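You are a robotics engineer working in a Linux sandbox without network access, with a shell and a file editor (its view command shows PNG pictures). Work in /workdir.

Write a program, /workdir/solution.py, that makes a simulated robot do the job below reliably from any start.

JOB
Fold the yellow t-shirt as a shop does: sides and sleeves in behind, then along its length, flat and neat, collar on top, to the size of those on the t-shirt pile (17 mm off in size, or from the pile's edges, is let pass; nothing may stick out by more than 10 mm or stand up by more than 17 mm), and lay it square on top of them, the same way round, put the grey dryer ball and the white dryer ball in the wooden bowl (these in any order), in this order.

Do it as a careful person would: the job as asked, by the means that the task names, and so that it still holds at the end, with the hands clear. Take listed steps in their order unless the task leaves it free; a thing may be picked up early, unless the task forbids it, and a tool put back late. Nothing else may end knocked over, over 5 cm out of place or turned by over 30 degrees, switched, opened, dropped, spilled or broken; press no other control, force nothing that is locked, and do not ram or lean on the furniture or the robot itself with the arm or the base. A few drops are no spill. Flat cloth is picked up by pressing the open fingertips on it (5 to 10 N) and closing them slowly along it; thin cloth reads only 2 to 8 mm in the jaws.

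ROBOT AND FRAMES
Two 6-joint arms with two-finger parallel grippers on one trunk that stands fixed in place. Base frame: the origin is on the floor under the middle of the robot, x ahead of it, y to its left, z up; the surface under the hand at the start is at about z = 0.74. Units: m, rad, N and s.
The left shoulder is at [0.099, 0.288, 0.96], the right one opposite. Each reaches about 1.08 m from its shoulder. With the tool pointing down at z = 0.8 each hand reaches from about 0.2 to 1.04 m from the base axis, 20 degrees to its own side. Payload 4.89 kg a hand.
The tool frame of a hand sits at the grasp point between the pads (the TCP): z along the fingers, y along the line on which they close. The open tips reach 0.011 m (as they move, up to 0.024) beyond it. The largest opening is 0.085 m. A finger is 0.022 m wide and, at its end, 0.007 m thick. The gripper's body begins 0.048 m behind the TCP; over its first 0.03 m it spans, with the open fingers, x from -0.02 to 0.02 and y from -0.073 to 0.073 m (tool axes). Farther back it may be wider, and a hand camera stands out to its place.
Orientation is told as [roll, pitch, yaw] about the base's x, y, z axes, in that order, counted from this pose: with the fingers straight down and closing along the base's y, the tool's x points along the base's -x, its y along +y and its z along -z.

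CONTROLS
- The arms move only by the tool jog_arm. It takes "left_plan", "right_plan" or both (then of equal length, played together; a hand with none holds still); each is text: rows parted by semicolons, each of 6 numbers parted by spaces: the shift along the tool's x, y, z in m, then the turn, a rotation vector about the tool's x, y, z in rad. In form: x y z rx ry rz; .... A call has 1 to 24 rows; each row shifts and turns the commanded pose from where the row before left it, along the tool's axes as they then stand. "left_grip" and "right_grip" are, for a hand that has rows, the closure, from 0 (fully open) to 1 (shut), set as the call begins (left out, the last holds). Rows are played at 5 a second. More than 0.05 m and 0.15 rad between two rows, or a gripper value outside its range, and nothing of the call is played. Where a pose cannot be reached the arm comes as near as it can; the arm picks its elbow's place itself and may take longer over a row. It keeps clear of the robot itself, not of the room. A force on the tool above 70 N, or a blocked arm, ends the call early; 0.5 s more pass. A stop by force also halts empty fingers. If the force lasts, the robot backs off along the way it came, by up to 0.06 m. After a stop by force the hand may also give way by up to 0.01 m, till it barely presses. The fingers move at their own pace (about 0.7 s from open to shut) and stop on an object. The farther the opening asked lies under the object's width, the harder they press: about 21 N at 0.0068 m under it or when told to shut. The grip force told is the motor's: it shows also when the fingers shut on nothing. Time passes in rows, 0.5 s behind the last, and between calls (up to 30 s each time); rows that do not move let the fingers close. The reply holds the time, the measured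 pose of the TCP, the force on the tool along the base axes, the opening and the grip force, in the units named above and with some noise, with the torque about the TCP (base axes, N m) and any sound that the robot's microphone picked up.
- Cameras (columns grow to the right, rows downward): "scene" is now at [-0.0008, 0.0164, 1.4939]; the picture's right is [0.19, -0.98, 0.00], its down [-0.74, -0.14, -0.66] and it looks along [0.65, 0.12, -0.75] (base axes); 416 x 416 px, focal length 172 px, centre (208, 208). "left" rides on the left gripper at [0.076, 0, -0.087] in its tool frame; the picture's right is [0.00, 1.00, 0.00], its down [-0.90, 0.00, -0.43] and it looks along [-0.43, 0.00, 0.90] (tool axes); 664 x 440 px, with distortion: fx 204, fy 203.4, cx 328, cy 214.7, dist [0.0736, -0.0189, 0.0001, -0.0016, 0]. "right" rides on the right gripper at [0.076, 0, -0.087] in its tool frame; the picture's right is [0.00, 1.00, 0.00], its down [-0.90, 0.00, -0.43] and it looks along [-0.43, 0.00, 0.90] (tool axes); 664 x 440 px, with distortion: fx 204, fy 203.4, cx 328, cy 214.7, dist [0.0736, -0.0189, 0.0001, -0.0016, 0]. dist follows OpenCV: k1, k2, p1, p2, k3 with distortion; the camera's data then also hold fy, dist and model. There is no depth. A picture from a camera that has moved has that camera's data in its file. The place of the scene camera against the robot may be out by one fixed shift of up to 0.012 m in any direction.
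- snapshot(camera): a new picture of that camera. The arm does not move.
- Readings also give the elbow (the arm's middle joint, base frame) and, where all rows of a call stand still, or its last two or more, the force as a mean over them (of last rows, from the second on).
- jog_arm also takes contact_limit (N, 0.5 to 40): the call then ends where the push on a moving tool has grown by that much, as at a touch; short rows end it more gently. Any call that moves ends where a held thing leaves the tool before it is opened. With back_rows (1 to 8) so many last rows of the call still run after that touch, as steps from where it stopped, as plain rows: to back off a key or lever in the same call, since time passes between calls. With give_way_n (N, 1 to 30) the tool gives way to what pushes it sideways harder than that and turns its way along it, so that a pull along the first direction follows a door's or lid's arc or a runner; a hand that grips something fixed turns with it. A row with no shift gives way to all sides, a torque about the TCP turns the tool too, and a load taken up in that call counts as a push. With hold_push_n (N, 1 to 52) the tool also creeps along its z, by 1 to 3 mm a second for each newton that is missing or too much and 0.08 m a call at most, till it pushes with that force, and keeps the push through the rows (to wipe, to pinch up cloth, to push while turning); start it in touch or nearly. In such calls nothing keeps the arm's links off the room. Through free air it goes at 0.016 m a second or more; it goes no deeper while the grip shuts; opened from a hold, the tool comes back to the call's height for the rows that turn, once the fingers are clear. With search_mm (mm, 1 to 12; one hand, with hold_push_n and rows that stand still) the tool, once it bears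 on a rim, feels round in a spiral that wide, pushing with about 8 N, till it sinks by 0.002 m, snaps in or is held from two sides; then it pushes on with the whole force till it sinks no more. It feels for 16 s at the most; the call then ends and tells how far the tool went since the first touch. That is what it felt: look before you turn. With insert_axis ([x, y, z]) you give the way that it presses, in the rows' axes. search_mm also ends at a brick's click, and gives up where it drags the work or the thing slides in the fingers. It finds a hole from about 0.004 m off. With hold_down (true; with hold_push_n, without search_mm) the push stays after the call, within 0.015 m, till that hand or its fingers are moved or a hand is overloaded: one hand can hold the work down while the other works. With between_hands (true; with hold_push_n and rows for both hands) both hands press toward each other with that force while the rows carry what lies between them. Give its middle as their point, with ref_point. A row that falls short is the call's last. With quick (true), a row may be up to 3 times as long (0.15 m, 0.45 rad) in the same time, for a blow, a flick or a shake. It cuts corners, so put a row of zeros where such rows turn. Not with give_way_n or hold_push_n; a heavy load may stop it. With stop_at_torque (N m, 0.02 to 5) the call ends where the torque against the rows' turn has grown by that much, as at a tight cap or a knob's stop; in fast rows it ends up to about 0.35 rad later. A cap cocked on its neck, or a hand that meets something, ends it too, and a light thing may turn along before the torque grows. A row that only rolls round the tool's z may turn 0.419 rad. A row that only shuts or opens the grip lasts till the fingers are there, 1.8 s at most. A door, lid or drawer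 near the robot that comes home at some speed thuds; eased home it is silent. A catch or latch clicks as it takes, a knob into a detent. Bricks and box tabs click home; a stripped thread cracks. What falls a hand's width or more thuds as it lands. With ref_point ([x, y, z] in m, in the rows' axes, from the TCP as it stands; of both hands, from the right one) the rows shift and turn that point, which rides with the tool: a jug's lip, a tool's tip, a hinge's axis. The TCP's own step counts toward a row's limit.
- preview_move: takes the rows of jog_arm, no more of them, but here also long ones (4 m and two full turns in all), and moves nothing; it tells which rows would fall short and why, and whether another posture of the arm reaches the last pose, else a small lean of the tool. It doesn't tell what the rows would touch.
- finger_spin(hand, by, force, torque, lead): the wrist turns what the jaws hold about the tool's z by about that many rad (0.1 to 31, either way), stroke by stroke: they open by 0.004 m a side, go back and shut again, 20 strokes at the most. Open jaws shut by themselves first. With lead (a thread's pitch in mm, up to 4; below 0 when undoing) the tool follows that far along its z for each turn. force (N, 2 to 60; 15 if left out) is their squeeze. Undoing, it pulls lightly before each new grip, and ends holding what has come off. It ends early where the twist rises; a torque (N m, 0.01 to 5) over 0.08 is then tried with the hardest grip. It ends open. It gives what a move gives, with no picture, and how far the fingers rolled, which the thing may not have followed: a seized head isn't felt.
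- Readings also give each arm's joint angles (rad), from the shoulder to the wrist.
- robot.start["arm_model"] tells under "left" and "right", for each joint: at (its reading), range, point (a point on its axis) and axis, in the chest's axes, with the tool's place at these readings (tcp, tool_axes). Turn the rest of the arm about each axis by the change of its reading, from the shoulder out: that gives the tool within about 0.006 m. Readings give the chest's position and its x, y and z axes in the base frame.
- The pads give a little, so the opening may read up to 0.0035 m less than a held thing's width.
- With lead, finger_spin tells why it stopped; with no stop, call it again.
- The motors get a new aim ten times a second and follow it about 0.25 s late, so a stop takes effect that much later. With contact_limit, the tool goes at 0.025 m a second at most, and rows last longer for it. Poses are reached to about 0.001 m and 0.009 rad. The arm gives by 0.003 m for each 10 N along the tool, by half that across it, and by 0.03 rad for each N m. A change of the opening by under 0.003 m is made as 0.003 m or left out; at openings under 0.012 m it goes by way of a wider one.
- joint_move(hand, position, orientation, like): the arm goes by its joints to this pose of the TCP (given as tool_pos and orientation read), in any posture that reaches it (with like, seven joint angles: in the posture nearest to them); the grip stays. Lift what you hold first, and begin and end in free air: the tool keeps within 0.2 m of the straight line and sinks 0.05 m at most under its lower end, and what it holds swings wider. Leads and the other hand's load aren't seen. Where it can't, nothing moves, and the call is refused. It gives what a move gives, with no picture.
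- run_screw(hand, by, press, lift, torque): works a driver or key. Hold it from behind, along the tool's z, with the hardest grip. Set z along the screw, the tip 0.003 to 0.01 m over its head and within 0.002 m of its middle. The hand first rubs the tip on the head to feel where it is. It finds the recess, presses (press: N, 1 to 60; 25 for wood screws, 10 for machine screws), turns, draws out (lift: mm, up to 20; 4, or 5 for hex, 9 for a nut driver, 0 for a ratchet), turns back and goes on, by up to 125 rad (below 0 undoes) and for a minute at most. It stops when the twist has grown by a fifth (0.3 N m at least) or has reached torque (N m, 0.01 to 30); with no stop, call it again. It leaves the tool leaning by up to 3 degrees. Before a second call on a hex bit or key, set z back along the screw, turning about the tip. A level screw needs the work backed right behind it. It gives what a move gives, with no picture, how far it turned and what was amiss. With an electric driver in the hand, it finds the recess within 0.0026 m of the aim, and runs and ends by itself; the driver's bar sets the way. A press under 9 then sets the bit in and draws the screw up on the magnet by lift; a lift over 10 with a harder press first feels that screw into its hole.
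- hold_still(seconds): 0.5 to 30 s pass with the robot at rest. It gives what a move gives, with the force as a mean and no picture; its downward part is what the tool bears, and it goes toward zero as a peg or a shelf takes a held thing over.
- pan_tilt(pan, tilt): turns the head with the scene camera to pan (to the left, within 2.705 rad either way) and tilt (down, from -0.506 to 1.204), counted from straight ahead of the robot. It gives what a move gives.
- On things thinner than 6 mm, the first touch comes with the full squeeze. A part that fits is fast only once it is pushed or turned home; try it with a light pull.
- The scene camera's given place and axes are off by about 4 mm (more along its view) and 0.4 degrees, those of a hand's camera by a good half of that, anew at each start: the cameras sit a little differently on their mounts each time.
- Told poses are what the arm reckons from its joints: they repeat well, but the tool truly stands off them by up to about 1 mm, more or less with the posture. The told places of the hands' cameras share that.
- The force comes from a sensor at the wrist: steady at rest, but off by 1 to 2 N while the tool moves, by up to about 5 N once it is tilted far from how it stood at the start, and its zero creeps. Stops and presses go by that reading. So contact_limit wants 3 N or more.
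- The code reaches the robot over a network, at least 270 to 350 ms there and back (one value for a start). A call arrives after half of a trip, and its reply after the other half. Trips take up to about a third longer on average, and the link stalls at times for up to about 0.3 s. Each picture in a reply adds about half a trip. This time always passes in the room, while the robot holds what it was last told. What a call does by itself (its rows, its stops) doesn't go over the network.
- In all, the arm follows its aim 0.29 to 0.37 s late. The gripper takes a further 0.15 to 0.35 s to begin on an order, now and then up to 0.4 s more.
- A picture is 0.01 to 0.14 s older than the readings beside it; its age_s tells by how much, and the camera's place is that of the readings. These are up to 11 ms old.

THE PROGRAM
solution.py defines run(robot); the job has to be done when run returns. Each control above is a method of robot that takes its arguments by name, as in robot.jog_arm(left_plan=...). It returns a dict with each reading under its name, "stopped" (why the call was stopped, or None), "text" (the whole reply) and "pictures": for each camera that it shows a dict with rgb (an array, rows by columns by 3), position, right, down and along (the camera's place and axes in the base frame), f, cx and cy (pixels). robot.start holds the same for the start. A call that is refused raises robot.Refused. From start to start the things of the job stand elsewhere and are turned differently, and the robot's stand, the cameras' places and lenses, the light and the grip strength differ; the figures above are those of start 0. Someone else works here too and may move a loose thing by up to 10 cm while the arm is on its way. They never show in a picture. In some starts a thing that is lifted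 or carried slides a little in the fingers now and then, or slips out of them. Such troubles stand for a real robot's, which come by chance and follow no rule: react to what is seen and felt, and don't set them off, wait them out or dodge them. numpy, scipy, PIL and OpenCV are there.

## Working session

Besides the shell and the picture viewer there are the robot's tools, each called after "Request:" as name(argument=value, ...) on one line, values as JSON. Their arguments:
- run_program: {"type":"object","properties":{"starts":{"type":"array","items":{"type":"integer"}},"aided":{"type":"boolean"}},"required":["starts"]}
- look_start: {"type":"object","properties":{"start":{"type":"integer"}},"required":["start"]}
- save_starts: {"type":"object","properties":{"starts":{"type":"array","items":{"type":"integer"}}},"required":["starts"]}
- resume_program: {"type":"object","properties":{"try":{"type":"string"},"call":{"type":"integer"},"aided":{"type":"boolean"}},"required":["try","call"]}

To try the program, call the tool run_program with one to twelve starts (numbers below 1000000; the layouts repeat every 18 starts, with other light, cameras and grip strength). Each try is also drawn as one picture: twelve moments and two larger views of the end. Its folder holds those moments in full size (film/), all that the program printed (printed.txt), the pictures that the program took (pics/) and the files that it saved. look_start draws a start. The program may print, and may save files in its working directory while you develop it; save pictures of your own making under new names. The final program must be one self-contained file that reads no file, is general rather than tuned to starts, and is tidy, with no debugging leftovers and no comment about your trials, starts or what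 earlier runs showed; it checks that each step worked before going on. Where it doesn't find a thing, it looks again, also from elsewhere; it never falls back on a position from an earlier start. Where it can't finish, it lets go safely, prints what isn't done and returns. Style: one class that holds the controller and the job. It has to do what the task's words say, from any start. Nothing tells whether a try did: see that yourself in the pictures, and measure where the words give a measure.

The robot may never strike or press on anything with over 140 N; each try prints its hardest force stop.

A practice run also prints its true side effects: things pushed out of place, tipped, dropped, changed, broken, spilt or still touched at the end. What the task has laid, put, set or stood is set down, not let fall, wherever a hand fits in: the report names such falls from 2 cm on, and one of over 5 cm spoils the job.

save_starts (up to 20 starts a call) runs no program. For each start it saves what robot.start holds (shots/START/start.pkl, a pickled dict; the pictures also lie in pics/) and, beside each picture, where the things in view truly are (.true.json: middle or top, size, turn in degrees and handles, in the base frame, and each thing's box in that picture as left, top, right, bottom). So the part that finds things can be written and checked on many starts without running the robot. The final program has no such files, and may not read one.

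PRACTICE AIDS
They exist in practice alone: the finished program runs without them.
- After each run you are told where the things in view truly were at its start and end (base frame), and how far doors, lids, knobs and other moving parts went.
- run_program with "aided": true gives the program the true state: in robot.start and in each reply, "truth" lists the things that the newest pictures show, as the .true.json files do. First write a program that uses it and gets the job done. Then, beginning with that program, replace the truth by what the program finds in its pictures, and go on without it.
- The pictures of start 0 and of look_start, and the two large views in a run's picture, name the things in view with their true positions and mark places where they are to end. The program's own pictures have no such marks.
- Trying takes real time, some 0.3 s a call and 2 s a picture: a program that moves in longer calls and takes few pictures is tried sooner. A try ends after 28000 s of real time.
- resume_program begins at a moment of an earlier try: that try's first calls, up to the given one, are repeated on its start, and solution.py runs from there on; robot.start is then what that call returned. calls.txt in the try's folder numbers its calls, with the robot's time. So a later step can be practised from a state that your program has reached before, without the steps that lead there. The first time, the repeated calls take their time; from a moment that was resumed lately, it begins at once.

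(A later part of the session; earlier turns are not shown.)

```bash
cd /workdir; cat src/c_things.py src/c_cloth.py
```

```text
    # ---- Seeing the table and the things on it ----

    def find_table(self):
        """Find the table's edges, from high above: its top is bluer than all round it. Its tint balances the cameras' colours."""
        grid = level_grid((0.05, -1.4), (1.1, 1.2), 0.005, self.table)
        ahead = (grid[..., 0] > 0.58) & (np.abs(grid[..., 1] + 0.1) < 0.35)
        for x, y in ((0.45, -0.05), (0.55, -0.15), (0.4, -0.2)):
            wanted = {hand: np.r_[x, y + aside, self.table + 0.5, 0, 0, 0] for hand, aside in zip(HANDS, (0.3, -0.3))}
            if not self.travel(self.settle(wanted, self.aim, JAW)[0], JAW):
                continue
            pictures = [self.picture(hand) for hand in HANDS]
            views = [sample(warmth(picture), picture, grid) for picture in pictures]
            view = np.where(grid[..., 1] > y, *[view - np.nanmedian(view[ahead]) for view in views])
            mask = cv2.morphologyEx(np.uint8(np.abs(view) < 0.11), cv2.MORPH_OPEN, np.ones((7, 7), np.uint8))
            rows = mask.sum(1) > 150
            xs, ys = grid[rows, 0, 0], grid[0, mask[rows].sum(0) > 16, 1]
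            if len(xs) > 20:
                self.bounds = np.array([[xs[0] - 0.005, ys[0]], [xs[0] + TABLE_DEPTH - 0.005, ys[-1]]])
                for hand, picture in zip(HANDS, pictures):
                    colour = np.nanmedian([sample(field, picture, grid)[mask > 0] for field in cv2.split(picture['rgb'])], 1)
                    self.balance[hand] = TABLE_TINT * colour[1] / colour
                return
        raise Halted('the table is not in sight')

    def scan(self):
        """Pictures that cover the table, in ever more and closer strips, each with its strip's middle."""
        (front, right), (_, left) = self.bounds
        for count in (2, 3, 4):
            width = (left - right - 0.2) / count
            for middle in np.c_[np.full(count, front + 0.3), left - 0.1 - width * (np.arange(count) + 0.5)]:
                yield self.look(middle + [[1, 1], [1, -1], [-1, -1], [-1, 1]] * np.array([0.27, width / 2])), middle

    def survey(self, names, ball_count):
        """Scan the table till these things and so many loose balls are found; returns the shirt's outline."""
        finders = dict(pile=self.pile_in, bowl=self.bowl_in, shirt=self.shirt_in)
        found, balls = {}, []
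        for picture, middle in self.scan():
            for name in names:
                thing = finders[name](picture, middle, 0.5)
                if thing and (name not in found or name == 'shirt' and thing.area > found[name].area):
                    found[name] = thing
            balls += [ball for ball in self.balls_in(picture, middle, 0.45)
                      if all(norm(ball.middle - other.middle) > 0.035 for other in balls)]
            if len(found) == len(names) and len(balls) >= ball_count:
                shirt = found.pop('shirt', None)
                kept = {name: thing for name, thing in self.things.items() if name not in BALLS}
                self.things = kept | found | dict(zip(BALLS, balls))
                return shirt
        raise Halted('not all things of the job are in sight')

    def patch(self, picture, mask, middle, half, height):
        """The largest patch of a picture's mask, as seen on a level over the table; None if there is none."""
        grid = level_grid(np.subtract(middle, half), np.add(middle, half), CELL, self.table + height)
        view = sample(mask, picture, grid)
        mask = cv2.morphologyEx(np.uint8(view > 0.5), cv2.MORPH_OPEN, np.ones((3, 3), np.uint8))
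        loop = max(cv2.findContours(mask, cv2.RETR_EXTERNAL, cv2.CHAIN_APPROX_NONE)[0], key=cv2.contourArea, default=None)
        if loop is None or cv2.contourArea(loop) * CELL ** 2 < 0.004:
            return None
        inside = cv2.drawContours(np.zeros_like(mask), [loop], -1, 1, -1)
        points = grid[loop[:, 0, 1], loop[:, 0, 0], :2]
        edge, normals = resampled(np.mean([np.roll(points, k, 0) for k in range(-2, 3)], 0), 0.003)
        return SimpleNamespace(
            edge=edge, normals=normals, area=inside.sum() * CELL ** 2, middle=grid[inside > 0, :2].mean(0), picture=picture,
            points=grid[inside > 0], whole=np.isfinite(view[cv2.dilate(inside, np.ones((5, 5), np.uint8)) > 0]).all())

    def warmth_over_table(self, picture):
        """The warmth of a picture's pixels, counted from that of the table's top."""
        field = warmth(picture)
        table = sample(field, picture, level_grid(*self.bounds, 0.01, self.table))
        return field - np.median(table[np.abs(table) < 0.45])

    def blue(self, picture):
        hue = hsv(picture)[0]
        return (hue > 98) & (hue < 120) & (self.warmth_over_table(picture) < -0.33)

    def pile_in(self, picture, middle, half):
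        """The pile with the blue shirt on top, its axis toward the collar, or None."""
        top = self.patch(picture, self.blue(picture), middle, half, PILE_HEIGHT - 0.006)
        if top is None or not top.whole or not 0.75 < top.area / (4 * PILE_HALF.prod()) < 1.35:
            return None
        _, size, turn = cv2.minAreaRect(np.float32(top.edge))
        axis = heading(np.radians(turn + 90 * (size[1] > size[0])))
        u, v = axes_of(axis) @ (top.edge - top.middle).T
        sides = [np.polyfit(u[part], v[part], 1)[0] for part in ((np.abs(u) < 0.075) & (side * v > 0) for side in (1, -1))]
        waviness = [np.std(u[(np.abs(v) < 0.075) & (side * u > 0)]) for side in (1, -1)]
        axis = heading(angle_of(axis) + np.mean(sides)) * np.sign(waviness[0] - waviness[1])
        axes = axes_of(axis)
        centre = np.percentile(top.edge @ axes.T, [1, 99], axis=0).mean(0) @ axes
        return Thing(centre, axis, PILE_HALF, 0.0, self.table + PILE_HEIGHT)

    def laden_pile_in(self, picture, middle, half):
        """The pile as the folded yellow shirt on it shows it, or None. Sideways, a small offset is put down to the shirt."""
        pile, shirt = self.things['pile'], self.shirt_in(picture, middle, half)
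        if shirt is None or not shirt.whole or abs(shirt.area / PACKET.prod() - 1) > 0.2 or distance_to(pile, shirt.middle) > 0:
            return None
        box = self.box_of(shirt, pile.axis)[0]
        aside = (pile.middle - box.middle) @ left_of(box.axis)
        return pile._replace(middle=box.middle + aside * (abs(aside) < 0.025) * left_of(box.axis), axis=box.axis)

    def discs(self, picture, middle, half, height, radius, contrast):
        """Places of round things on the table, clearest first.

        contrast rates the warmth just inside and outside their edge. That is a level circle at this
        height or, where the height is the radius, the edge of a ball, which faces the camera.
        """
        field = self.warmth_over_table(picture)

        def contrasts(centres, band):
            normal = unit(centres - picture['position']) if height == radius else np.tile(UP, (len(centres), 1))
            first = unit(np.cross(normal, [1.0, 0, 0]))
            spokes = ring([0, 0], radius, 16) @ np.stack([first, np.cross(normal, first)], 1)
            inner, outer = (sample(field, picture, centres[:, None] + spokes * size) for size in (1 - band, 1 + band))
            return np.nan_to_num(contrast(inner, outer), nan=-1.0)

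        low, high = np.clip([np.subtract(middle, half), np.add(middle, half)], self.bounds[0], self.bounds[1] - [0.1, 0])
        centres = level_grid(low, high + radius / 4, radius / 4, self.table + height).reshape(-1, 3)
        scores, found = np.sort(contrasts(centres, 0.35), 1)[:, 3], []
        while scores.max() > 0.05 and len(found) < 3:
            centre, score = centres[scores.argmax()], scores.max()
            scores[norm(centres - centre) < 1.5 * radius] = -1
            near = centre + level_grid((-0.4, -0.4), (0.41, 0.41), 0.04, 0).reshape(-1, 3) * radius
            fit = np.clip(contrasts(near, 0.12), 0, 1.5 * score).mean(1)
            found.append(near[fit >= 0.97 * fit.max(), :2].mean(0))
        return found

    def bowl_in(self, picture, middle, half):
        """The bowl, a brown disc far warmer in colour than the table, or None."""
        for place in self.discs(picture, middle, half, BOWL_HEIGHT - 0.004, BOWL_RADIUS, lambda inner, outer: inner - outer - 0.25):
            inside = np.c_[ring(place, 0.057, 16), np.full(16, self.table + BOWL_HEIGHT)]
            if 6 < np.median(sample(hsv(picture)[0], picture, inside[None])) < 19:
                return Thing(place, AHEAD, np.zeros(2), BOWL_RADIUS + 0.003, self.table + BOWL_HEIGHT + 0.002)
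        return None

    def balls_in(self, picture, middle, half, in_bowl=False):
        """The dryer balls on the table or in the bowl: discs of an even colour, a little warmer than the table's."""
        def contrast(inner, outer):
            low, usual, high = np.sort(inner, 1)[:, [3, 8, 12]].T
            ground = np.sort(outer, 1)[:, 8] > 0.6 if in_bowl else np.sort(np.abs(outer), 1)[:, 9] < 0.15
            like = ground & (usual > 0.07) & (usual < 0.55) & (high - low < 0.25)
            return np.where(like[:, None], np.abs(inner - outer) if in_bowl else inner - outer, 0)

        return [Thing(place, AHEAD, np.zeros(2), BALL_RADIUS + 0.004, self.table + 2 * BALL_RADIUS + 0.005)
                for place in self.discs(picture, middle, half, BALL_RADIUS, BALL_RADIUS, contrast)]

    def see(self, name, radius, **how):
        """Look closely at the pile or the bowl, farther round if it is not there, and note where it is."""
        middle = self.things[name].middle
        for around in (radius, radius + 0.12):
            picture = self.look(ring(middle, around), **how)
            for finder in (self.pile_in, self.laden_pile_in) if name == 'pile' else (self.bowl_in,):
                thing = finder(picture, middle, around + 0.1)
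                if thing:
                    self.things[name] = thing
                    return picture
        raise Halted('the %s is not where it was' % name)

    # ---- Seeing the shirt ----

    def shirt_in(self, picture, middle, half=0.5):
        """The yellow shirt's outline in a picture, with the middle of its red print if that shows; or None."""
        height = self.surface(middle) + (0.009 if self.surface(middle) else 0.005)
        shirt = self.patch(picture, yellow(picture), middle, half, height)
        if shirt:
            points = shirt.points[::4]
            printed = sample(red(picture), picture, points[None])[0] > 0.5
            shirt.print = points[printed, :2].mean(0) if printed.sum() * 4 * CELL ** 2 > 0.0006 else None
        return shirt

    def see_shirt(self, expected, margin=0.025):
        """The shirt's whole outline, looked for round the expected points, and then farther out."""
        for _ in range(4):
            region = ring(expected, margin)
            shirt = self.shirt_in(self.look(region), region.mean(0))
            if shirt and shirt.whole:
                return shirt
            expected, margin = (shirt.edge[::4], 0.07) if shirt else (expected, margin + 0.06)
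        raise Halted('the yellow t-shirt is not in sight')

    @staticmethod
    def corners(edge, reach=8):
        """Indices of an outline's convex corners, and the directions in which they point."""
        back, forth = unit(edge - np.roll(edge, reach, 0)), unit(np.roll(edge, -reach, 0) - edge)
        bend = np.arctan2(dot(left_of(back), forth), dot(back, forth))
        peak = (bend > min(0.5, bend.max() - 1e-6)) & (bend >= np.max([np.roll(bend, k) for k in range(-reach, reach + 1)], 0))
        return np.flatnonzero(peak), unit(back - forth)[peak]

    def fit_pattern(self, shirt):
        """Lay the flat shirt's pattern, a little sheared if need be, on as much of the outline as it matches.

        Adds place (pattern point -> table), score (about the matched length) and miss (for each pattern point).
        """
        maps = []
        for (i, own), (j, its), extra in itertools.product(zip(*self.corners(shirt.edge)), zip(*self.corners(self.pattern)),
                                                           (-0.4, -0.13, 0.13, 0.4)):
            x = heading(angle_of(its) - angle_of(own) + extra)
            turn = axes_of(x)
            maps.append(np.vstack([turn, self.pattern[j] - (shirt.edge[i] - shirt.middle) @ turn]))
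        maps, normals = np.array(maps), shirt.normals[::3]
        points = np.c_[shirt.edge[::3] - shirt.middle, np.ones(len(normals))]
        for width in np.r_[np.geomspace(0.04, 0.01, 12), np.full(4, 0.01)]:
            at = points @ maps
            cell = np.clip(np.rint(at / 0.004).astype(int) + [120, 45], 0, 240)
            near = self.nearest_in_pattern[cell[..., 0], cell[..., 1]]
            off, way = at - self.pattern[near], self.pattern_normals[near]
            weight = np.exp(-dot(off, off) / width ** 2) * (dot(normals @ maps[:, :2], way) > 0.75)
            x = unit(maps[:, 0] - left_of(maps[:, 1]))
            strain = (maps[:, :2] - np.stack([x, left_of(x)], 1)).reshape(-1, 4)
            score = 0.009 * (weight.sum(1) - 2 * (dot(off, way) > 0.025).sum(1)) - 2 * dot(strain, strain)
            slopes = (points[:, :, None] * way[:, :, None]).reshape(len(maps), -1, 6)
            weighted = (slopes * weight[..., None]).transpose(0, 2, 1)
            pull = weighted @ dot(off, way)[..., None] + 0.03 * np.c_[strain, np.zeros((len(maps), 2))][..., None]
            maps = maps - np.linalg.solve(weighted @ slopes + np.diag([0.03] * 4 + [0.3] * 2), pull).reshape(-1, 3, 2)
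            maps = maps[np.argsort(-score)[:max(len(maps) * 4 // 5, 4)]]
        back, origin = np.linalg.inv(maps[0, :2]), maps[0, 2]
        shirt.place = lambda point: shirt.middle + (np.asarray(point) - origin) @ back
        shirt.score, shirt.across, shirt.along = score.max(), unit(back[0]), unit(back[1])
        shirt.miss = cKDTree(shirt.edge).query(shirt.place(self.pattern))[0]
        return shirt

    def shows(self, shirt, point, radius=0.05):
        """The share of the pattern round one of its points that the outline matches."""
        return (shirt.miss[norm(self.pattern - point) < radius] < 0.012).mean()

    @staticmethod
    def edge_along(shirt, point, way):
        """The place nearest to a point where the outline crosses the line from it along a direction."""
        offset = shirt.edge - point
        rank = np.abs(offset @ left_of(way)) + 0.02 * np.abs(offset @ way) + (shirt.normals @ way < 0.1)
        return point + way * (offset[rank.argmin()] @ way)

    def tip_pinch(self, shirt, index):
        """A pinch just inside a tip of the outline, closing across it; deeper in after pinches that failed."""
        tip, depth = shirt.edge[index], 0.02 + 0.012 * (self.failures % 3)
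        inward = unit(shirt.edge[norm(shirt.edge - tip) < 0.04].mean(0) - tip - 0.002 * shirt.normals[index])
        return Pinch(tip + depth * inward, left_of(inward))

    # ---- Handling cloth ----

    def plan_handling(self, pinches, stations, opening):
        """The best choice of hands and wrist turns for pinching cloth and taking it along stations."""
        best = None
        for hands, flips in itertools.product(itertools.permutations(HANDS, len(pinches)),
                                              itertools.product((0, np.pi), repeat=len(pinches))):
            wanted, leans = {}, {}
            for hand, pinch, flip in zip(hands, pinches, flips):
                outward = angle_of(pinch.point - self.arms[hand].base[:2])
                yaw = outward + wrapped(angle_of(pinch.across) - np.pi / 2 + flip - outward)
                wanted[hand] = np.r_[pinch.point, self.table + self.surface(pinch.point), yaw, pinch.lean]
                leans[hand] = np.arange(-7, 8)[:, None] * 0.1 * left_of(pinch.across)
            for hand in set(HANDS) - set(hands):
                wanted[hand], leans[hand] = self.parked(hand, np.vstack([s.points for s in stations])), LEANS
            down, cost = self.settle(wanted, self.aim, opening, leans=leans)
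            if down is None:
                continue
            cost = 4 * cost + 0.01 * sum(abs(wanted[hand][3] - self.aim[hand][3]) for hand in hands)
            cost += sum(max(-np.sign(self.arms[hand].base[1]) * down[hand][1] - 0.1, 0) for hand in hands)
            if cost > (best.cost if best else 1e3):
                continue
            holding = {hand: down[hand] for hand in hands}
            carry, extra = self.plan(self.carry_legs(holding, stations), down)
            if cost + extra >= (best.cost if best else 1e3):
                continue
            over = self.settle({hand: down[hand] + [0, 0, 0.09, 0, 0, 0] for hand in hands}, down, opening)[0]
            way = over and self.route(over, opening)
            descent = way and self.plan([Leg({hand: down[hand] + [0, 0, 0.02, 0, 0, 0] for hand in hands},
                                             0.045, opening, 2, True)], over)[0]
            if descent:
                best = SimpleNamespace(cost=cost + extra, holding=holding, opening=opening, approach=way + descent, carry=carry)
        return best

    def carry_legs(self, holding, stations):
        """The legs through stations of hands that have pinched cloth in these poses."""
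        return [Leg({hand: np.r_[point, self.table + height, pose[3] + s.turn, turned(pose[4:], s.turn) + s.lean]
                     for (hand, pose), point, height in zip(holding.items(), s.points, np.broadcast_to(s.height, len(holding)))},
                    s.step, s.opening, s.rest) for s in stations]

    def best_handling(self, options, opening=GATHER):
        """The best of some options (drawback, pinches, stations), which come by rising drawback; None if none will do."""
        best = None
        for drawback, pinches, stations in options:
            if best and best.cost < drawback + 1.0:
                break
            handling = self.plan_handling(pinches, stations, opening)
            if handling and (best is None or handling.cost + drawback < best.cost):
                best, best.cost = handling, handling.cost + drawback
        return best

    def surface(self, point):
        """Height over the table of what cloth lies on at a point; a little more on the pile, to spare its top shirt."""
        pile = self.things.get('pile')
        return PILE_HEIGHT + 0.006 if pile and distance_to(pile, point) <= 0 else 0.0

    def pinch_up(self, handling):
        """Press the open fingertips on the cloth and shut them along it."""
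        hands, opening = list(handling.holding), handling.opening
        self.play(handling.approach)
        zero = {hand: self.push_up(hand) for hand in hands}
        floor = {hand: self.aim[hand][2] - 0.0212 for hand in hands}

        def toward(push):
            """The shifts that bring the hands to this push, short of pressing on what the cloth lies on."""
            return {hand: [0, 0, max((self.push_up(hand) - zero[hand] - push) * 0.0003, floor[hand] - self.aim[hand][2])]
                    for hand in hands}

        self.shift(hands, [0, 0, -0.0195], 0.01, opening, rest=2)
        for _ in range(6):
            if all(-0.0011 < by[2] < 0.0016 for by in toward(6.5).values()):
                break
            self.shift(hands, toward(6.5), 0.01, opening, rest=2)
        self.shift(hands, toward(9), 0.007, 0.0, rest=3)
        if min(self.reply[hand + '_grip_width'] for hand in hands) < 0.0012:
            raise Halted('the fingers shut on nothing')

    def handle(self, handling):
        """Pinch, carry and let go as planned. False if the cloth had to be put down."""
        try:
            self.pinch_up(handling)
            self.play(handling.carry)
            self.failures = 0
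            return True
        except Halted as reason:
            self.failures += 1
            print('Handling the shirt was broken off:', reason)
            self.put_down()
            return False

    def persist(self, shirt, plan):
        """Handle the shirt as planned from its outline, and anew after a failure that has left it as it lay.

        False if there is no plan.
        """
        for _ in range(3):
            handling = plan(shirt)
            if handling is None or self.handle(handling):
                return handling is not None
            before, shirt = shirt, self.see_shirt(shirt.edge[::6])
            if cKDTree(before.edge).query(shirt.edge)[0].max() > 0.03:
                break
        raise Halted('the shirt slipped from the fingers')

    def put_down(self):
        """Lower whatever the hands hold to what lies below, let go and lift the hands clear."""
        holding = [hand for hand in HANDS if self.opening[hand] == 0]
        low = [hand for hand in HANDS if hand in holding or self.aim[hand][2] < self.table + 0.1]
        for hands, height, opening in ((holding, 0.03, 0.0), (holding, 0.03, GATHER), (low, 0.14, GATHER)):
            goals = {hand: self.aim[hand].copy() for hand in hands}
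            for goal in goals.values():
                level = self.table + self.surface(goal[:2]) + height
                goal[2] = level if hands is low else min(level, goal[2] + 0.003)
            with contextlib.suppress(Halted):
                self.play(goals and self.plan([Leg(goals, 0.045, opening, 2)], self.aim)[0] or [])

    @staticmethod
    def lay_stations(held, ends, way, length, drag=0.06, tilt=0.4, surface=0.0, turn=0.0):
        """Stations that lift cloth till it hangs free and lay it out behind the hands as they go one way."""
        held, ends = np.asarray(held), np.asarray(ends)
        spread, end_spread = held - held.mean(0), ends - ends.mean(0)
        if len(held) > 1:
            turn = wrapped(angle_of(end_spread[0]) - angle_of(spread[0]))
        hang = ends.mean(0) - way * (length + drag)

        def on_way(share):
            size = norm(spread) + share * (norm(end_spread) - norm(spread))
            return held.mean(0) + share * (hang - held.mean(0)) + size[:, None] * heading(angle_of(spread) + share * turn)

        top = surface + length + 0.015
        return [Station(held, 0.04 + surface), Station(on_way(0.25), 0.75 * top, 0.25 * turn, step=0.06),
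                Station(on_way(0.6), top, 0.6 * turn, step=0.06), Station(on_way(1.0), top, turn, step=0.06, rest=2),
                Station(ends - 0.05 * way, surface + 0.045, turn, tilt * way),
                Station(ends, surface + 0.004, turn, tilt * way, 0.03)]

    @staticmethod
    def leave_stations(last, way, opening=0.024, back=0.035, rise=0.004):
        """Stations that open the fingers and draw them off the cloth's edge, which they stroke flat."""
        last = last._replace(opening=opening, step=0.02)
        clear = last._replace(points=last.points + back * way, height=last.height + rise)
        return [last._replace(rest=2), clear, clear._replace(height=last.height + 0.1, step=0.045)]
```

```bash
cd /workdir; cat src/d_spread.py src/g_job.py src/y_base.py src/y_exp.py src/z_run.py
```

```text
    # ---- Making room ----

    def pile_at(self, y):
        return self.things['pile']._replace(middle=np.array([self.things['pile'].middle[0], y]), axis=AHEAD)

    def follow(self, strokes, opening, hands=HANDS[::-1], **options):
        """Take a hand along the first of some strokes that it can follow, as far as it gets.

        A stroke has five points: over its start, its start, its end, backed off, and clear. Each is given as place,
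        height, line between the fingers, lean and length of a row. Returns the place where the stroke ended, or None.
        """
        for stroke, hand, flip in itertools.product(strokes, hands, (0, 1)):
            first = angle_of(stroke[0][2])
            turn = wrapped(first + (flip - 0.5) * np.pi)
            legs = [Leg({hand: np.r_[place, self.table + height, turn + wrapped(angle_of(line) - first), lean]}, step, opening, 0, True)
                    for place, height, line, lean, step in stroke]
            start = {other: self.parked(other, [point[0] for point in stroke]) for other in HANDS} | legs[0].goals
            planned = self.plan(legs[1:], start)[0]
            if planned and self.reach(hand, start[hand], opening):
                self.play(planned[:1])
                with contextlib.suppress(Halted):
                    self.play(planned[1:2], **options)
                end = self.aim[hand][:2]
                for before, leg in zip(legs[2:], legs[3:]):
                    self.shift([hand], (leg.goals[hand] - before.goals[hand])[:3], leg.step, opening)
                return end
        return None

    def stroke(self, name, goal):
        """Push the pile sideways at its lowest shirt, or draw the empty bowl with the fingers spread in it, toward a goal."""
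        thing = self.things.pop(name)
        if name == 'pile':
            side = np.sign(left_of(thing.axis) @ (goal.middle - thing.middle))
            line = [(thing, 0.03, 0.1, 0.1), (thing, 0.03, 0.0012, 0.03), (goal, 0.0, 0.0012, self.V['push']),
                    (goal, 0.03, 0.003, 0.03), (goal, 0.04, 0.13, 0.04)]
            strokes = [[(at.middle - side * left_of(at.axis) * (at.half[1] + gap), height, at.axis, -lean * side * left_of(at.axis), step)
                        for at, gap, height, step in line] for lean in (0.25, 0.15)]
        else:
            way, outward = unit(goal.middle - thing.middle), unit(goal.middle - self.arms['left'].base[:2])
            line = [(thing.middle, 0.12, 0.1), (thing.middle, 0.016, 0.03), (goal.middle + 0.016 * way, 0.016, 0.015),
                    (goal.middle, 0.016, 0.02), (goal.middle, 0.12, 0.04)]
            strokes = [[(place, height, way, -lean * outward, step) for place, height, step in line] for lean in (0, 0.2)]
        try:
            end = self.follow(strokes, JAW) if name == 'pile' else self.follow(strokes, BALL_LOOSE, HANDS, contact_limit=12)
            if end is None:
                raise Halted('the %s is out of reach' % name)
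            thing = goal._replace(middle=goal.middle + end - strokes[0][2][0])
        finally:
            self.things[name] = thing

    def slide(self, name, goal):
        """Slide the pile or the bowl along the table till it is seen at a goal, and note where it belongs."""
        thing = self.homes.setdefault(name, self.things[name])
        ends = np.array([self.things[name].middle, goal.middle])
        self.clear_of_balls([Thing(ends.mean(0), AHEAD, thing.half + np.abs(ends[1] - ends[0]) / 2, thing.radius + 0.06, self.table)])
        for strokes_left in (4, 3, 2, 1, 0):
            with contextlib.suppress(Halted):
                self.see(name, 0.17 if name == 'pile' else 0.1)
            if (np.abs(goal.middle - self.things[name].middle) < [0.035, 0.025]).all():
                return
            if strokes_left:
                self.stroke(name, goal)
        raise Halted('the %s could not be moved' % name)

    def clear_of_balls(self, zones):
        for name in BALLS:
            if name in self.things and min(distance_to(zone, self.things[name].middle) for zone in zones) < BALL_RADIUS:
                self.move_ball(name, self.hands_for(name)[:1], zones + self.work_zones)

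    def best_place(self, outline, names=('pile', 'bowl')):
        """Where the near end of a flat shirt of this outline is to lie, clear of these things and well in reach; and its room."""
        (front, right), (_, left) = self.bounds
        near = max(front + 0.01, 0.28)
        places = level_grid((near, right + 0.3), (near + 0.11, left - 0.3), 0.01, 0)[..., :2].reshape(-1, 2)
        points = places[:, None] + np.vstack([outline * [1, share] for share in (1, 0.5, 0)])
        room = np.min([distance_to(self.things[name], points).min(1) for name in names], 0)
        best = np.argmax(8 * np.minimum(room, 0.035) - 0.6 * np.abs(places[:, 1]) - places[:, 0])
        return places[best], room[best]

    def make_room(self):
        """Choose where to spread and to fold the shirt, and clear these places.

        A bowl or a pile that crowds them out of the reach of both arms is slid aside.
        """
        collar_ahead = self.pattern[::6, ::-1]
        collar_near = [LENGTH, 0] - collar_ahead
        bowl = self.things['bowl']
        if self.best_place(collar_ahead, ['bowl'])[0][1] < -0.2:
            self.slide('bowl', bowl._replace(middle=np.array([bowl.middle[0], self.bounds[1, 1] - 0.13])))
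        place, room = self.best_place(collar_near)
        if place[1] > 0.11 or room < 0.01:
            self.slide('pile', self.pile_at(self.best_place(collar_ahead, ['bowl'])[0][1] - 0.35))
        self.spread_place, self.fold_place = self.best_place(collar_ahead)[0] + 0.02 * AHEAD, self.best_place(collar_near)[0]
        self.work_zones = [Thing(place + 0.24 * AHEAD, AHEAD, np.array([0.26, width]), 0.05, self.table)
                           for place, width in ((self.spread_place - 0.02 * AHEAD, 0.23), (self.fold_place, 0.16))]
        self.clear_of_balls(self.work_zones)

    # ---- Spreading the shirt ----

    def drag_out(self, shirt, toward):
        """Lift the shirt by the tip of its outline that lies farthest in a direction, and lay it out long across the work place."""
        corners = self.corners(shirt.edge)[0]
        end, way = np.array([max(self.bounds[0, 0] + 0.18, 0.4), self.spread_place[1] + 0.3]), unit([-0.12, 1])

        def options():
            for rank, index in enumerate(corners[np.argsort(-(shirt.edge[corners] @ toward))]):
                tip = self.tip_pinch(shirt, index)
                for turn, short in itertools.product((0, 0.5, -0.5, 1.0, -1.0, 1.57), (0, 0.08)):
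                    pinch = tip._replace(across=heading(angle_of(tip.across) + turn))
                    stations = self.lay_stations([pinch.point], [end - short * way], way, 0.42, 0.04, 0.0)
                    stations[0] = stations[0]._replace(height=0.08)
                    stations[1] = stations[1]._replace(points=[pinch.point], height=0.36)
                    stations[-1] = stations[-1]._replace(height=0.015)
                    yield 10 * rank + 2 * abs(turn), [pinch], stations + self.leave_stations(stations[-1], way, 0.035, 0.02, 0.03)

        return self.best_handling(options()), np.array([end + 0.03 * way, *(end - 0.42 * way + np.outer([0.13, -0.13], AHEAD))])

    def lay_forward(self, pinches, stretch, length=0.31):
        """Lift the shirt at two pinches and lay it out with them at the far side, level with each other."""
        held = np.array([pinch.point for pinch in pinches])
        apart = np.outer([0.5, -0.5], LEFT) * np.sign(held[0, 1] - held[1, 1]) * (norm(held[0] - held[1]) + stretch)

        def options():
            for rank, (x, drag) in enumerate(itertools.product((length, length - 0.05, length - 0.1), (0.06, 0.0, -0.06))):
                stations = self.lay_stations(held, self.spread_place + x * AHEAD + apart, AHEAD, length, drag)
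                yield 1.5 * rank, pinches, stations + self.leave_stations(stations[-1], AHEAD, 0.03, 0.025, 0.02)

        return self.best_handling(options()), self.spread_place + [[-0.03, 0.2], [-0.03, -0.2], [length + 0.02, 0.25], [length + 0.02, -0.25]]

    def lay_by_ends(self, shirt):
        """Lay the shirt out by the two ends of its outline."""
        first = shirt.edge[:, 1].argmax()
        ends = first, norm(shirt.edge - shirt.edge[first]).argmax()
        return self.lay_forward([self.tip_pinch(shirt, index) for index in ends], 0.01)

    def lay_by_tips(self, shirt):
        """Lay the shirt out by the tip that hung lowest and the nearer one of the two by which it hung."""
        corners = self.corners(shirt.edge)[0]
        lowest, held = corners[shirt.edge[corners, 0].argmin()], (shirt.edge @ [[0.6, 0.6], [0.8, -0.8]]).argmax(0)
        apart = norm(shirt.edge[held] - shirt.edge[lowest])
        return self.lay_forward([self.tip_pinch(shirt, index) for index in (lowest, held[np.argmin(apart + (apart < 0.2))])], 0.01, 0.42)

    def lay_by_sleeves(self, shirt, side):
        """Lay the shirt out by the sleeve that lies open and the tip of its outline opposite to it."""
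        sleeve = norm(shirt.edge - shirt.place([side * (CUFF_TOP[0] + 0.01), CUFF_TOP[1] + 0.005])).argmin()
        opposite = np.argmax(shirt.edge @ unit(shirt.place([-side * 0.2, 0.3]) - shirt.place([side * 0.2, 0.33])))
        pinches = [self.tip_pinch(shirt, index) for index in (sleeve, opposite)]
        across = left_of(unit(pinches[0].point - pinches[1].point))
        return self.lay_forward([pinch._replace(across=across) for pinch in pinches], 0.015)

    def lay_by_hem(self, shirt, turn_over):
        """Lift the shirt by the corners of its hem and lay it out, collar near if the wrists can turn so far."""
        pinches = []
        gather, inset, stretch = 0.028, 0.015, 0.012
        for side in (1, -1):
            out = side * shirt.across
            point = self.edge_along(shirt, shirt.place([side * 0.136, 0.02]), out) - inset * out
            pinches.append(Pinch(self.edge_along(shirt, point, -shirt.along) + (gather / 2 - 0.004) * shirt.along, shirt.along))
        held, face = np.array([pinch.point for pinch in pinches]), -1 if turn_over else 1
        span = np.clip(2 * (HEM[0] - inset) + stretch, norm(held[0] - held[1]), norm(held[0] - held[1]) + 0.015 + stretch)
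        ways = [(-AHEAD, self.fold_place + LENGTH * AHEAD)] + [(side * LEFT, self.spread_place + [0.22, -side * 0.22]) for side in (1, -1)]

        def options():
            for rank, (along, hem) in enumerate(ways):
                if face * shirt.along @ along < -0.45:
                    continue
                ends = hem + 0.03 * along - np.outer([0.5, -0.5], left_of(along)) * face * span
                for drag in (0.06, 0.03, 0.0, -0.03):
                    stations = self.lay_stations(held, ends, -along, 0.43, drag)
                    yield 30 * bool(rank) - 60 * drag, pinches, stations + self.leave_stations(stations[-1], -along, 0.024, 0.045)

        return self.best_handling(options(), gather), self.fold_place + [LENGTH, 0] - self.pattern[::8, ::-1]

    def spread(self, expected):
        """Lay the shirt out again and again till it lies flat, front down and collar near."""
        done = [None]
        for _ in range(16):
            shirt = self.fit_pattern(self.see_shirt(expected))
            hem, neck, sleeves = ([self.shows(shirt, (side * v, u), radius) for side in (1, -1)]
                                  for v, u, radius in ((*HEM, 0.08), (*NECK_POINT, 0.05), (0.2, 0.31, 0.09)))
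            flat, front_up = shirt.score > 0.9 and shirt.area > 0.125, shirt.print is not None
            self.note('fit %.2f hem %.2f neck %.2f sleeves %s area %.3f print %d along %.0f' % (shirt.score, min(hem), min(neck), np.round(sleeves, 2), shirt.area, front_up, np.degrees(angle_of(shirt.along))))
            neat = min(hem + neck) > (0.5 if done[-2:] == ['hem'] * 2 else 0.72)
            if flat and neat and not front_up and shirt.along @ AHEAD < -0.96:
                return shirt
            steps = {}
            if (flat or shirt.score > 0.6 and min(hem) > 0.7) and done[-4:] != ['hem'] * 4:
                steps['hem'] = lambda: self.lay_by_hem(shirt, front_up or not flat and shirt.along @ AHEAD > 0)
            if shirt.score > 0.5 and shirt.area > 0.07 and max(sleeves) > 0.7 and done[-2:] != ['sleeves'] * 2:
                steps['sleeves'] = lambda: self.lay_by_sleeves(shirt, (1, -1)[np.argmax(sleeves)])
            if done[-1] in ('ends', 'sleeves', 'tips') and self.failures < 2 and shirt.area > 0.05 and done[-2:] != ['tips'] * 2:
                steps['tips'] = lambda: self.lay_by_tips(shirt)
            if done[-1] == 'drag' and self.failures < 3 and (np.ptp(shirt.edge[:, 1]) > 0.39 or done[-3:] == ['drag'] * 3):
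                steps['ends'] = lambda: self.lay_by_ends(shirt)
            steps['drag'] = lambda: self.drag_out(shirt, AHEAD - LEFT if done[-1] in (None, 'drag') else -AHEAD)
            for name, step in steps.items():
                handling, expected = step()
                self.note(name, handling and handling.cost)
                if handling:
                    break
            else:
                raise Halted('the shirt is out of reach')
            if self.handle(handling):
                done.append(name)
            else:
                expected = np.vstack([expected, shirt.edge[::8]])
        raise Halted('the shirt could not be spread flat')

    # ---- The job ----

    def let_go(self):
        """Set down whatever a hand still holds, and lift the hands clear."""
        for hand in filter(self.holds_ball, HANDS):
            with contextlib.suppress(Halted):
                self.set_ball_down(hand, self.free_spot(self.aim[hand][:2], [hand]), 0.0)
        self.put_down()

    def fold_shirt(self, slack):
        """One go at spreading the shirt, folding it and laying it on the pile."""
        self.slack = slack
        shirt = self.survey(['shirt', 'bowl'] + ['pile'] * ('pile' not in self.things), len(BALLS))
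        self.make_room()
        self.lay_on_pile(*self.fold_across(*self.fold_sides(self.spread(shirt.edge[::6]))))
        self.slack = min(slack, 0.004)
        self.finish_on_pile()

    def fill_bowl(self):
        """One go at putting the balls that are still on the table in the bowl."""
        missing = len(BALLS) - self.balls_in_bowl()
        if missing:
            self.survey([], missing)
            for name in [name for name in BALLS if name in self.things]:
                self.bring_ball(name)
            if self.balls_in_bowl() < len(BALLS):
                raise Halted('a ball is not in the bowl')

    def balls_in_bowl(self):
        picture = self.see('bowl', 0.1)
        return len(self.balls_in(picture, self.things['bowl'].middle, 0.05, True))

    def keep_trying(self, what, step, goes):
        """Repeat a step, with the arguments of one go after another, till it has worked; says so if it never has."""
        for arguments in goes:
            try:
                step(*arguments)
                return True
            except (Halted, self.robot.Refused) as reason:
                print('A go at %s ended early: %s.' % (what, reason))
                self.take_measured_poses()
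                self.let_go()
        print('Not done: %s.' % what)
        return False

    def park(self):
        rest = {hand: np.r_[0.45, self.arms[hand].base[1] * 0.7, self.table + 0.3, 0, 0, 0] for hand in HANDS}
        if not self.travel(self.settle(rest, self.aim, JAW)[0], JAW):
            raise Halted('there is no way to the resting place')

    def do_job(self):
        if self.keep_trying('finding the table', self.find_table, [()] * 2):
            folded = self.keep_trying('folding the t-shirt onto the pile', self.fold_shirt, [[slack] for slack in SLACKS])
            for name, home in self.homes.items():
                if self.keep_trying('putting the %s back' % name, self.slide, [(name, home)] * 2) and folded and name == 'pile':
                    self.keep_trying('squaring the t-shirt on the pile', self.square_up, [()] * 2)
            if 'bowl' in self.things:
                self.things['pile'] = self.things['pile']._replace(top=self.table + PILE_HEIGHT + 2 * SHIRT_HEIGHT)
                self.keep_trying('putting the balls in the bowl', self.fill_bowl, [()] * 5)
        self.keep_trying('taking the hands clear', self.park, [()] * 2)

import os, re, time
class Spy:
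    def __init__(s, robot, out): s.r = robot; s.out = out; s.start = robot.start; s.Refused = robot.Refused; s.n = 0
    def __getattr__(s, k): return getattr(s.r, k)
    def snapshot(s, camera):
        r = s.r.snapshot(camera=camera); s.last = camera
        print('  PIC#%d' % s.n, camera, file=s.out, flush=True); s.n += 1
        for t in r.get('truth', []):
            if t['name'] == 'yellow t-shirt': print('       shirt top', t['top_z'], 'own', t['own_corners'], 'neck', t['neck'], 'corners', t['corners'], file=s.out, flush=True)
            if 'folded blue' in t['name']: print('      ', t['name'], t['centre'], t['yaw'], file=s.out, flush=True)
            if 'ball' in t['name'] or 'wooden' in t['name']: print('      ', t['name'], t['centre'], file=s.out, flush=True)
        return r
class TimeUp(Exception): pass
class Dev(ShirtJob):
    cap = 1e9
    def note(self, *a): print(*a, file=self.out, flush=True)
    def jog(self, rows, opening, options):
        if self.reply['time_s'] > self.cap: raise TimeUp()
        try: super().jog(rows, opening, options)
        finally:
            L = self.reply
            self.note('[%.0f] t %s n%d o%.3f' % (time.time()-self.t0, L['time_s'], len(next(iter(rows.values()))), opening), (L['stopped'] or '')[:90],
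                   *[f"|{h[0]} {np.round(self.aim[h], 3).tolist()} F{L[h+'_wrist_force'][2]} w{L[h+'_grip_width']}" for h in rows], *[l[:200] for l in L['text'].split('\n') if 'short by' in l])
    def pair(self):
        h = self.robot.last; right = self.frame[h][1][:, 1]
        for d in (0.09, -0.09):
            goal = {h: self.aim[h] + np.r_[d*right, 0, 0, 0]}
            way = self.plan([Leg(goal, 0.1, JAW, 1, True)], self.aim)[0]
            if way:
                self.play(way); self.note('PAIR'); return self.robot.snapshot(camera=h)
    def survey(self, *a):
        r = super().survey(*a); self.note('SURVEY', self.bounds.round(3).tolist(), {k: t.middle.round(3).tolist() for k, t in self.things.items()}); return r
def run(robot):
    out = open('log.txt', 'w'); c = Exp(Spy(robot, out)); c.out = out; c.t0 = time.time()
    try: c.job(int(re.findall(r'\d+', os.getcwd())[-1]))
    except TimeUp: c.note('TIME UP')
    except Exception:
        import traceback; c.note(traceback.format_exc())

class Exp(Dev):
    cap = 640
    def demand(self, measure, limit, complaint):
        self.note('CHECK %.4f / %.4f %s' % (measure, limit + self.slack, complaint if measure > limit + self.slack else 'ok'))
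        super().demand(measure, limit, complaint)
    def best_handling(self, *a):
        h = super().best_handling(*a); self.note('plan', h and (list(h.holding), round(h.cost, 2))); return h
    def see_shirt(self, *a): self.last_shirt = super().see_shirt(*a); self.note('SEEN'); return self.last_shirt
    def height_over_pile(self, *a): r = super().height_over_pile(*a); self.note('PAIRED'); return r
    def nudge(self, shirt):
        pile = self.things['pile']; seen = (shirt.edge - pile.middle) @ axes_of(pile.axis).T; beyond = np.array([seen.max(0), -seen.min(0)]) - PACKET / 2
        self.note('beyond far,left / near,right', np.round(beyond, 4).tolist(), 'size', beyond.sum(0).round(4), 'pile', pile.middle.round(4), np.degrees(angle_of(pile.axis)).round(1))
        return super().nudge(shirt)
    def fold_across(self, *a):
        r = super().fold_across(*a)
        if self.V['redo'] and not self.slack: raise Halted('FORCED REDO')
        return r
    def job(self, start):
        self.V = VARIANTS.get(start, VARIANTS[STARTS[start % 12]]); self.note(self.V)
        self.do_job(); self.note('END', {h: b.round(3) for h, b in self.balance.items()})
STARTS = [115, 121, 133, 139, 113, 125, 143, 110, 109, 114, 119, 120]
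VARIANTS = {s: dict(push=(0.015, 0.03)[i % 2], inset=(0.0, 0.008)[i % 3 != 0 and i >= 4], redo=i >= 10) for i, s in enumerate(STARTS)}


def run(robot):
    ShirtJob(robot).do_job()
```

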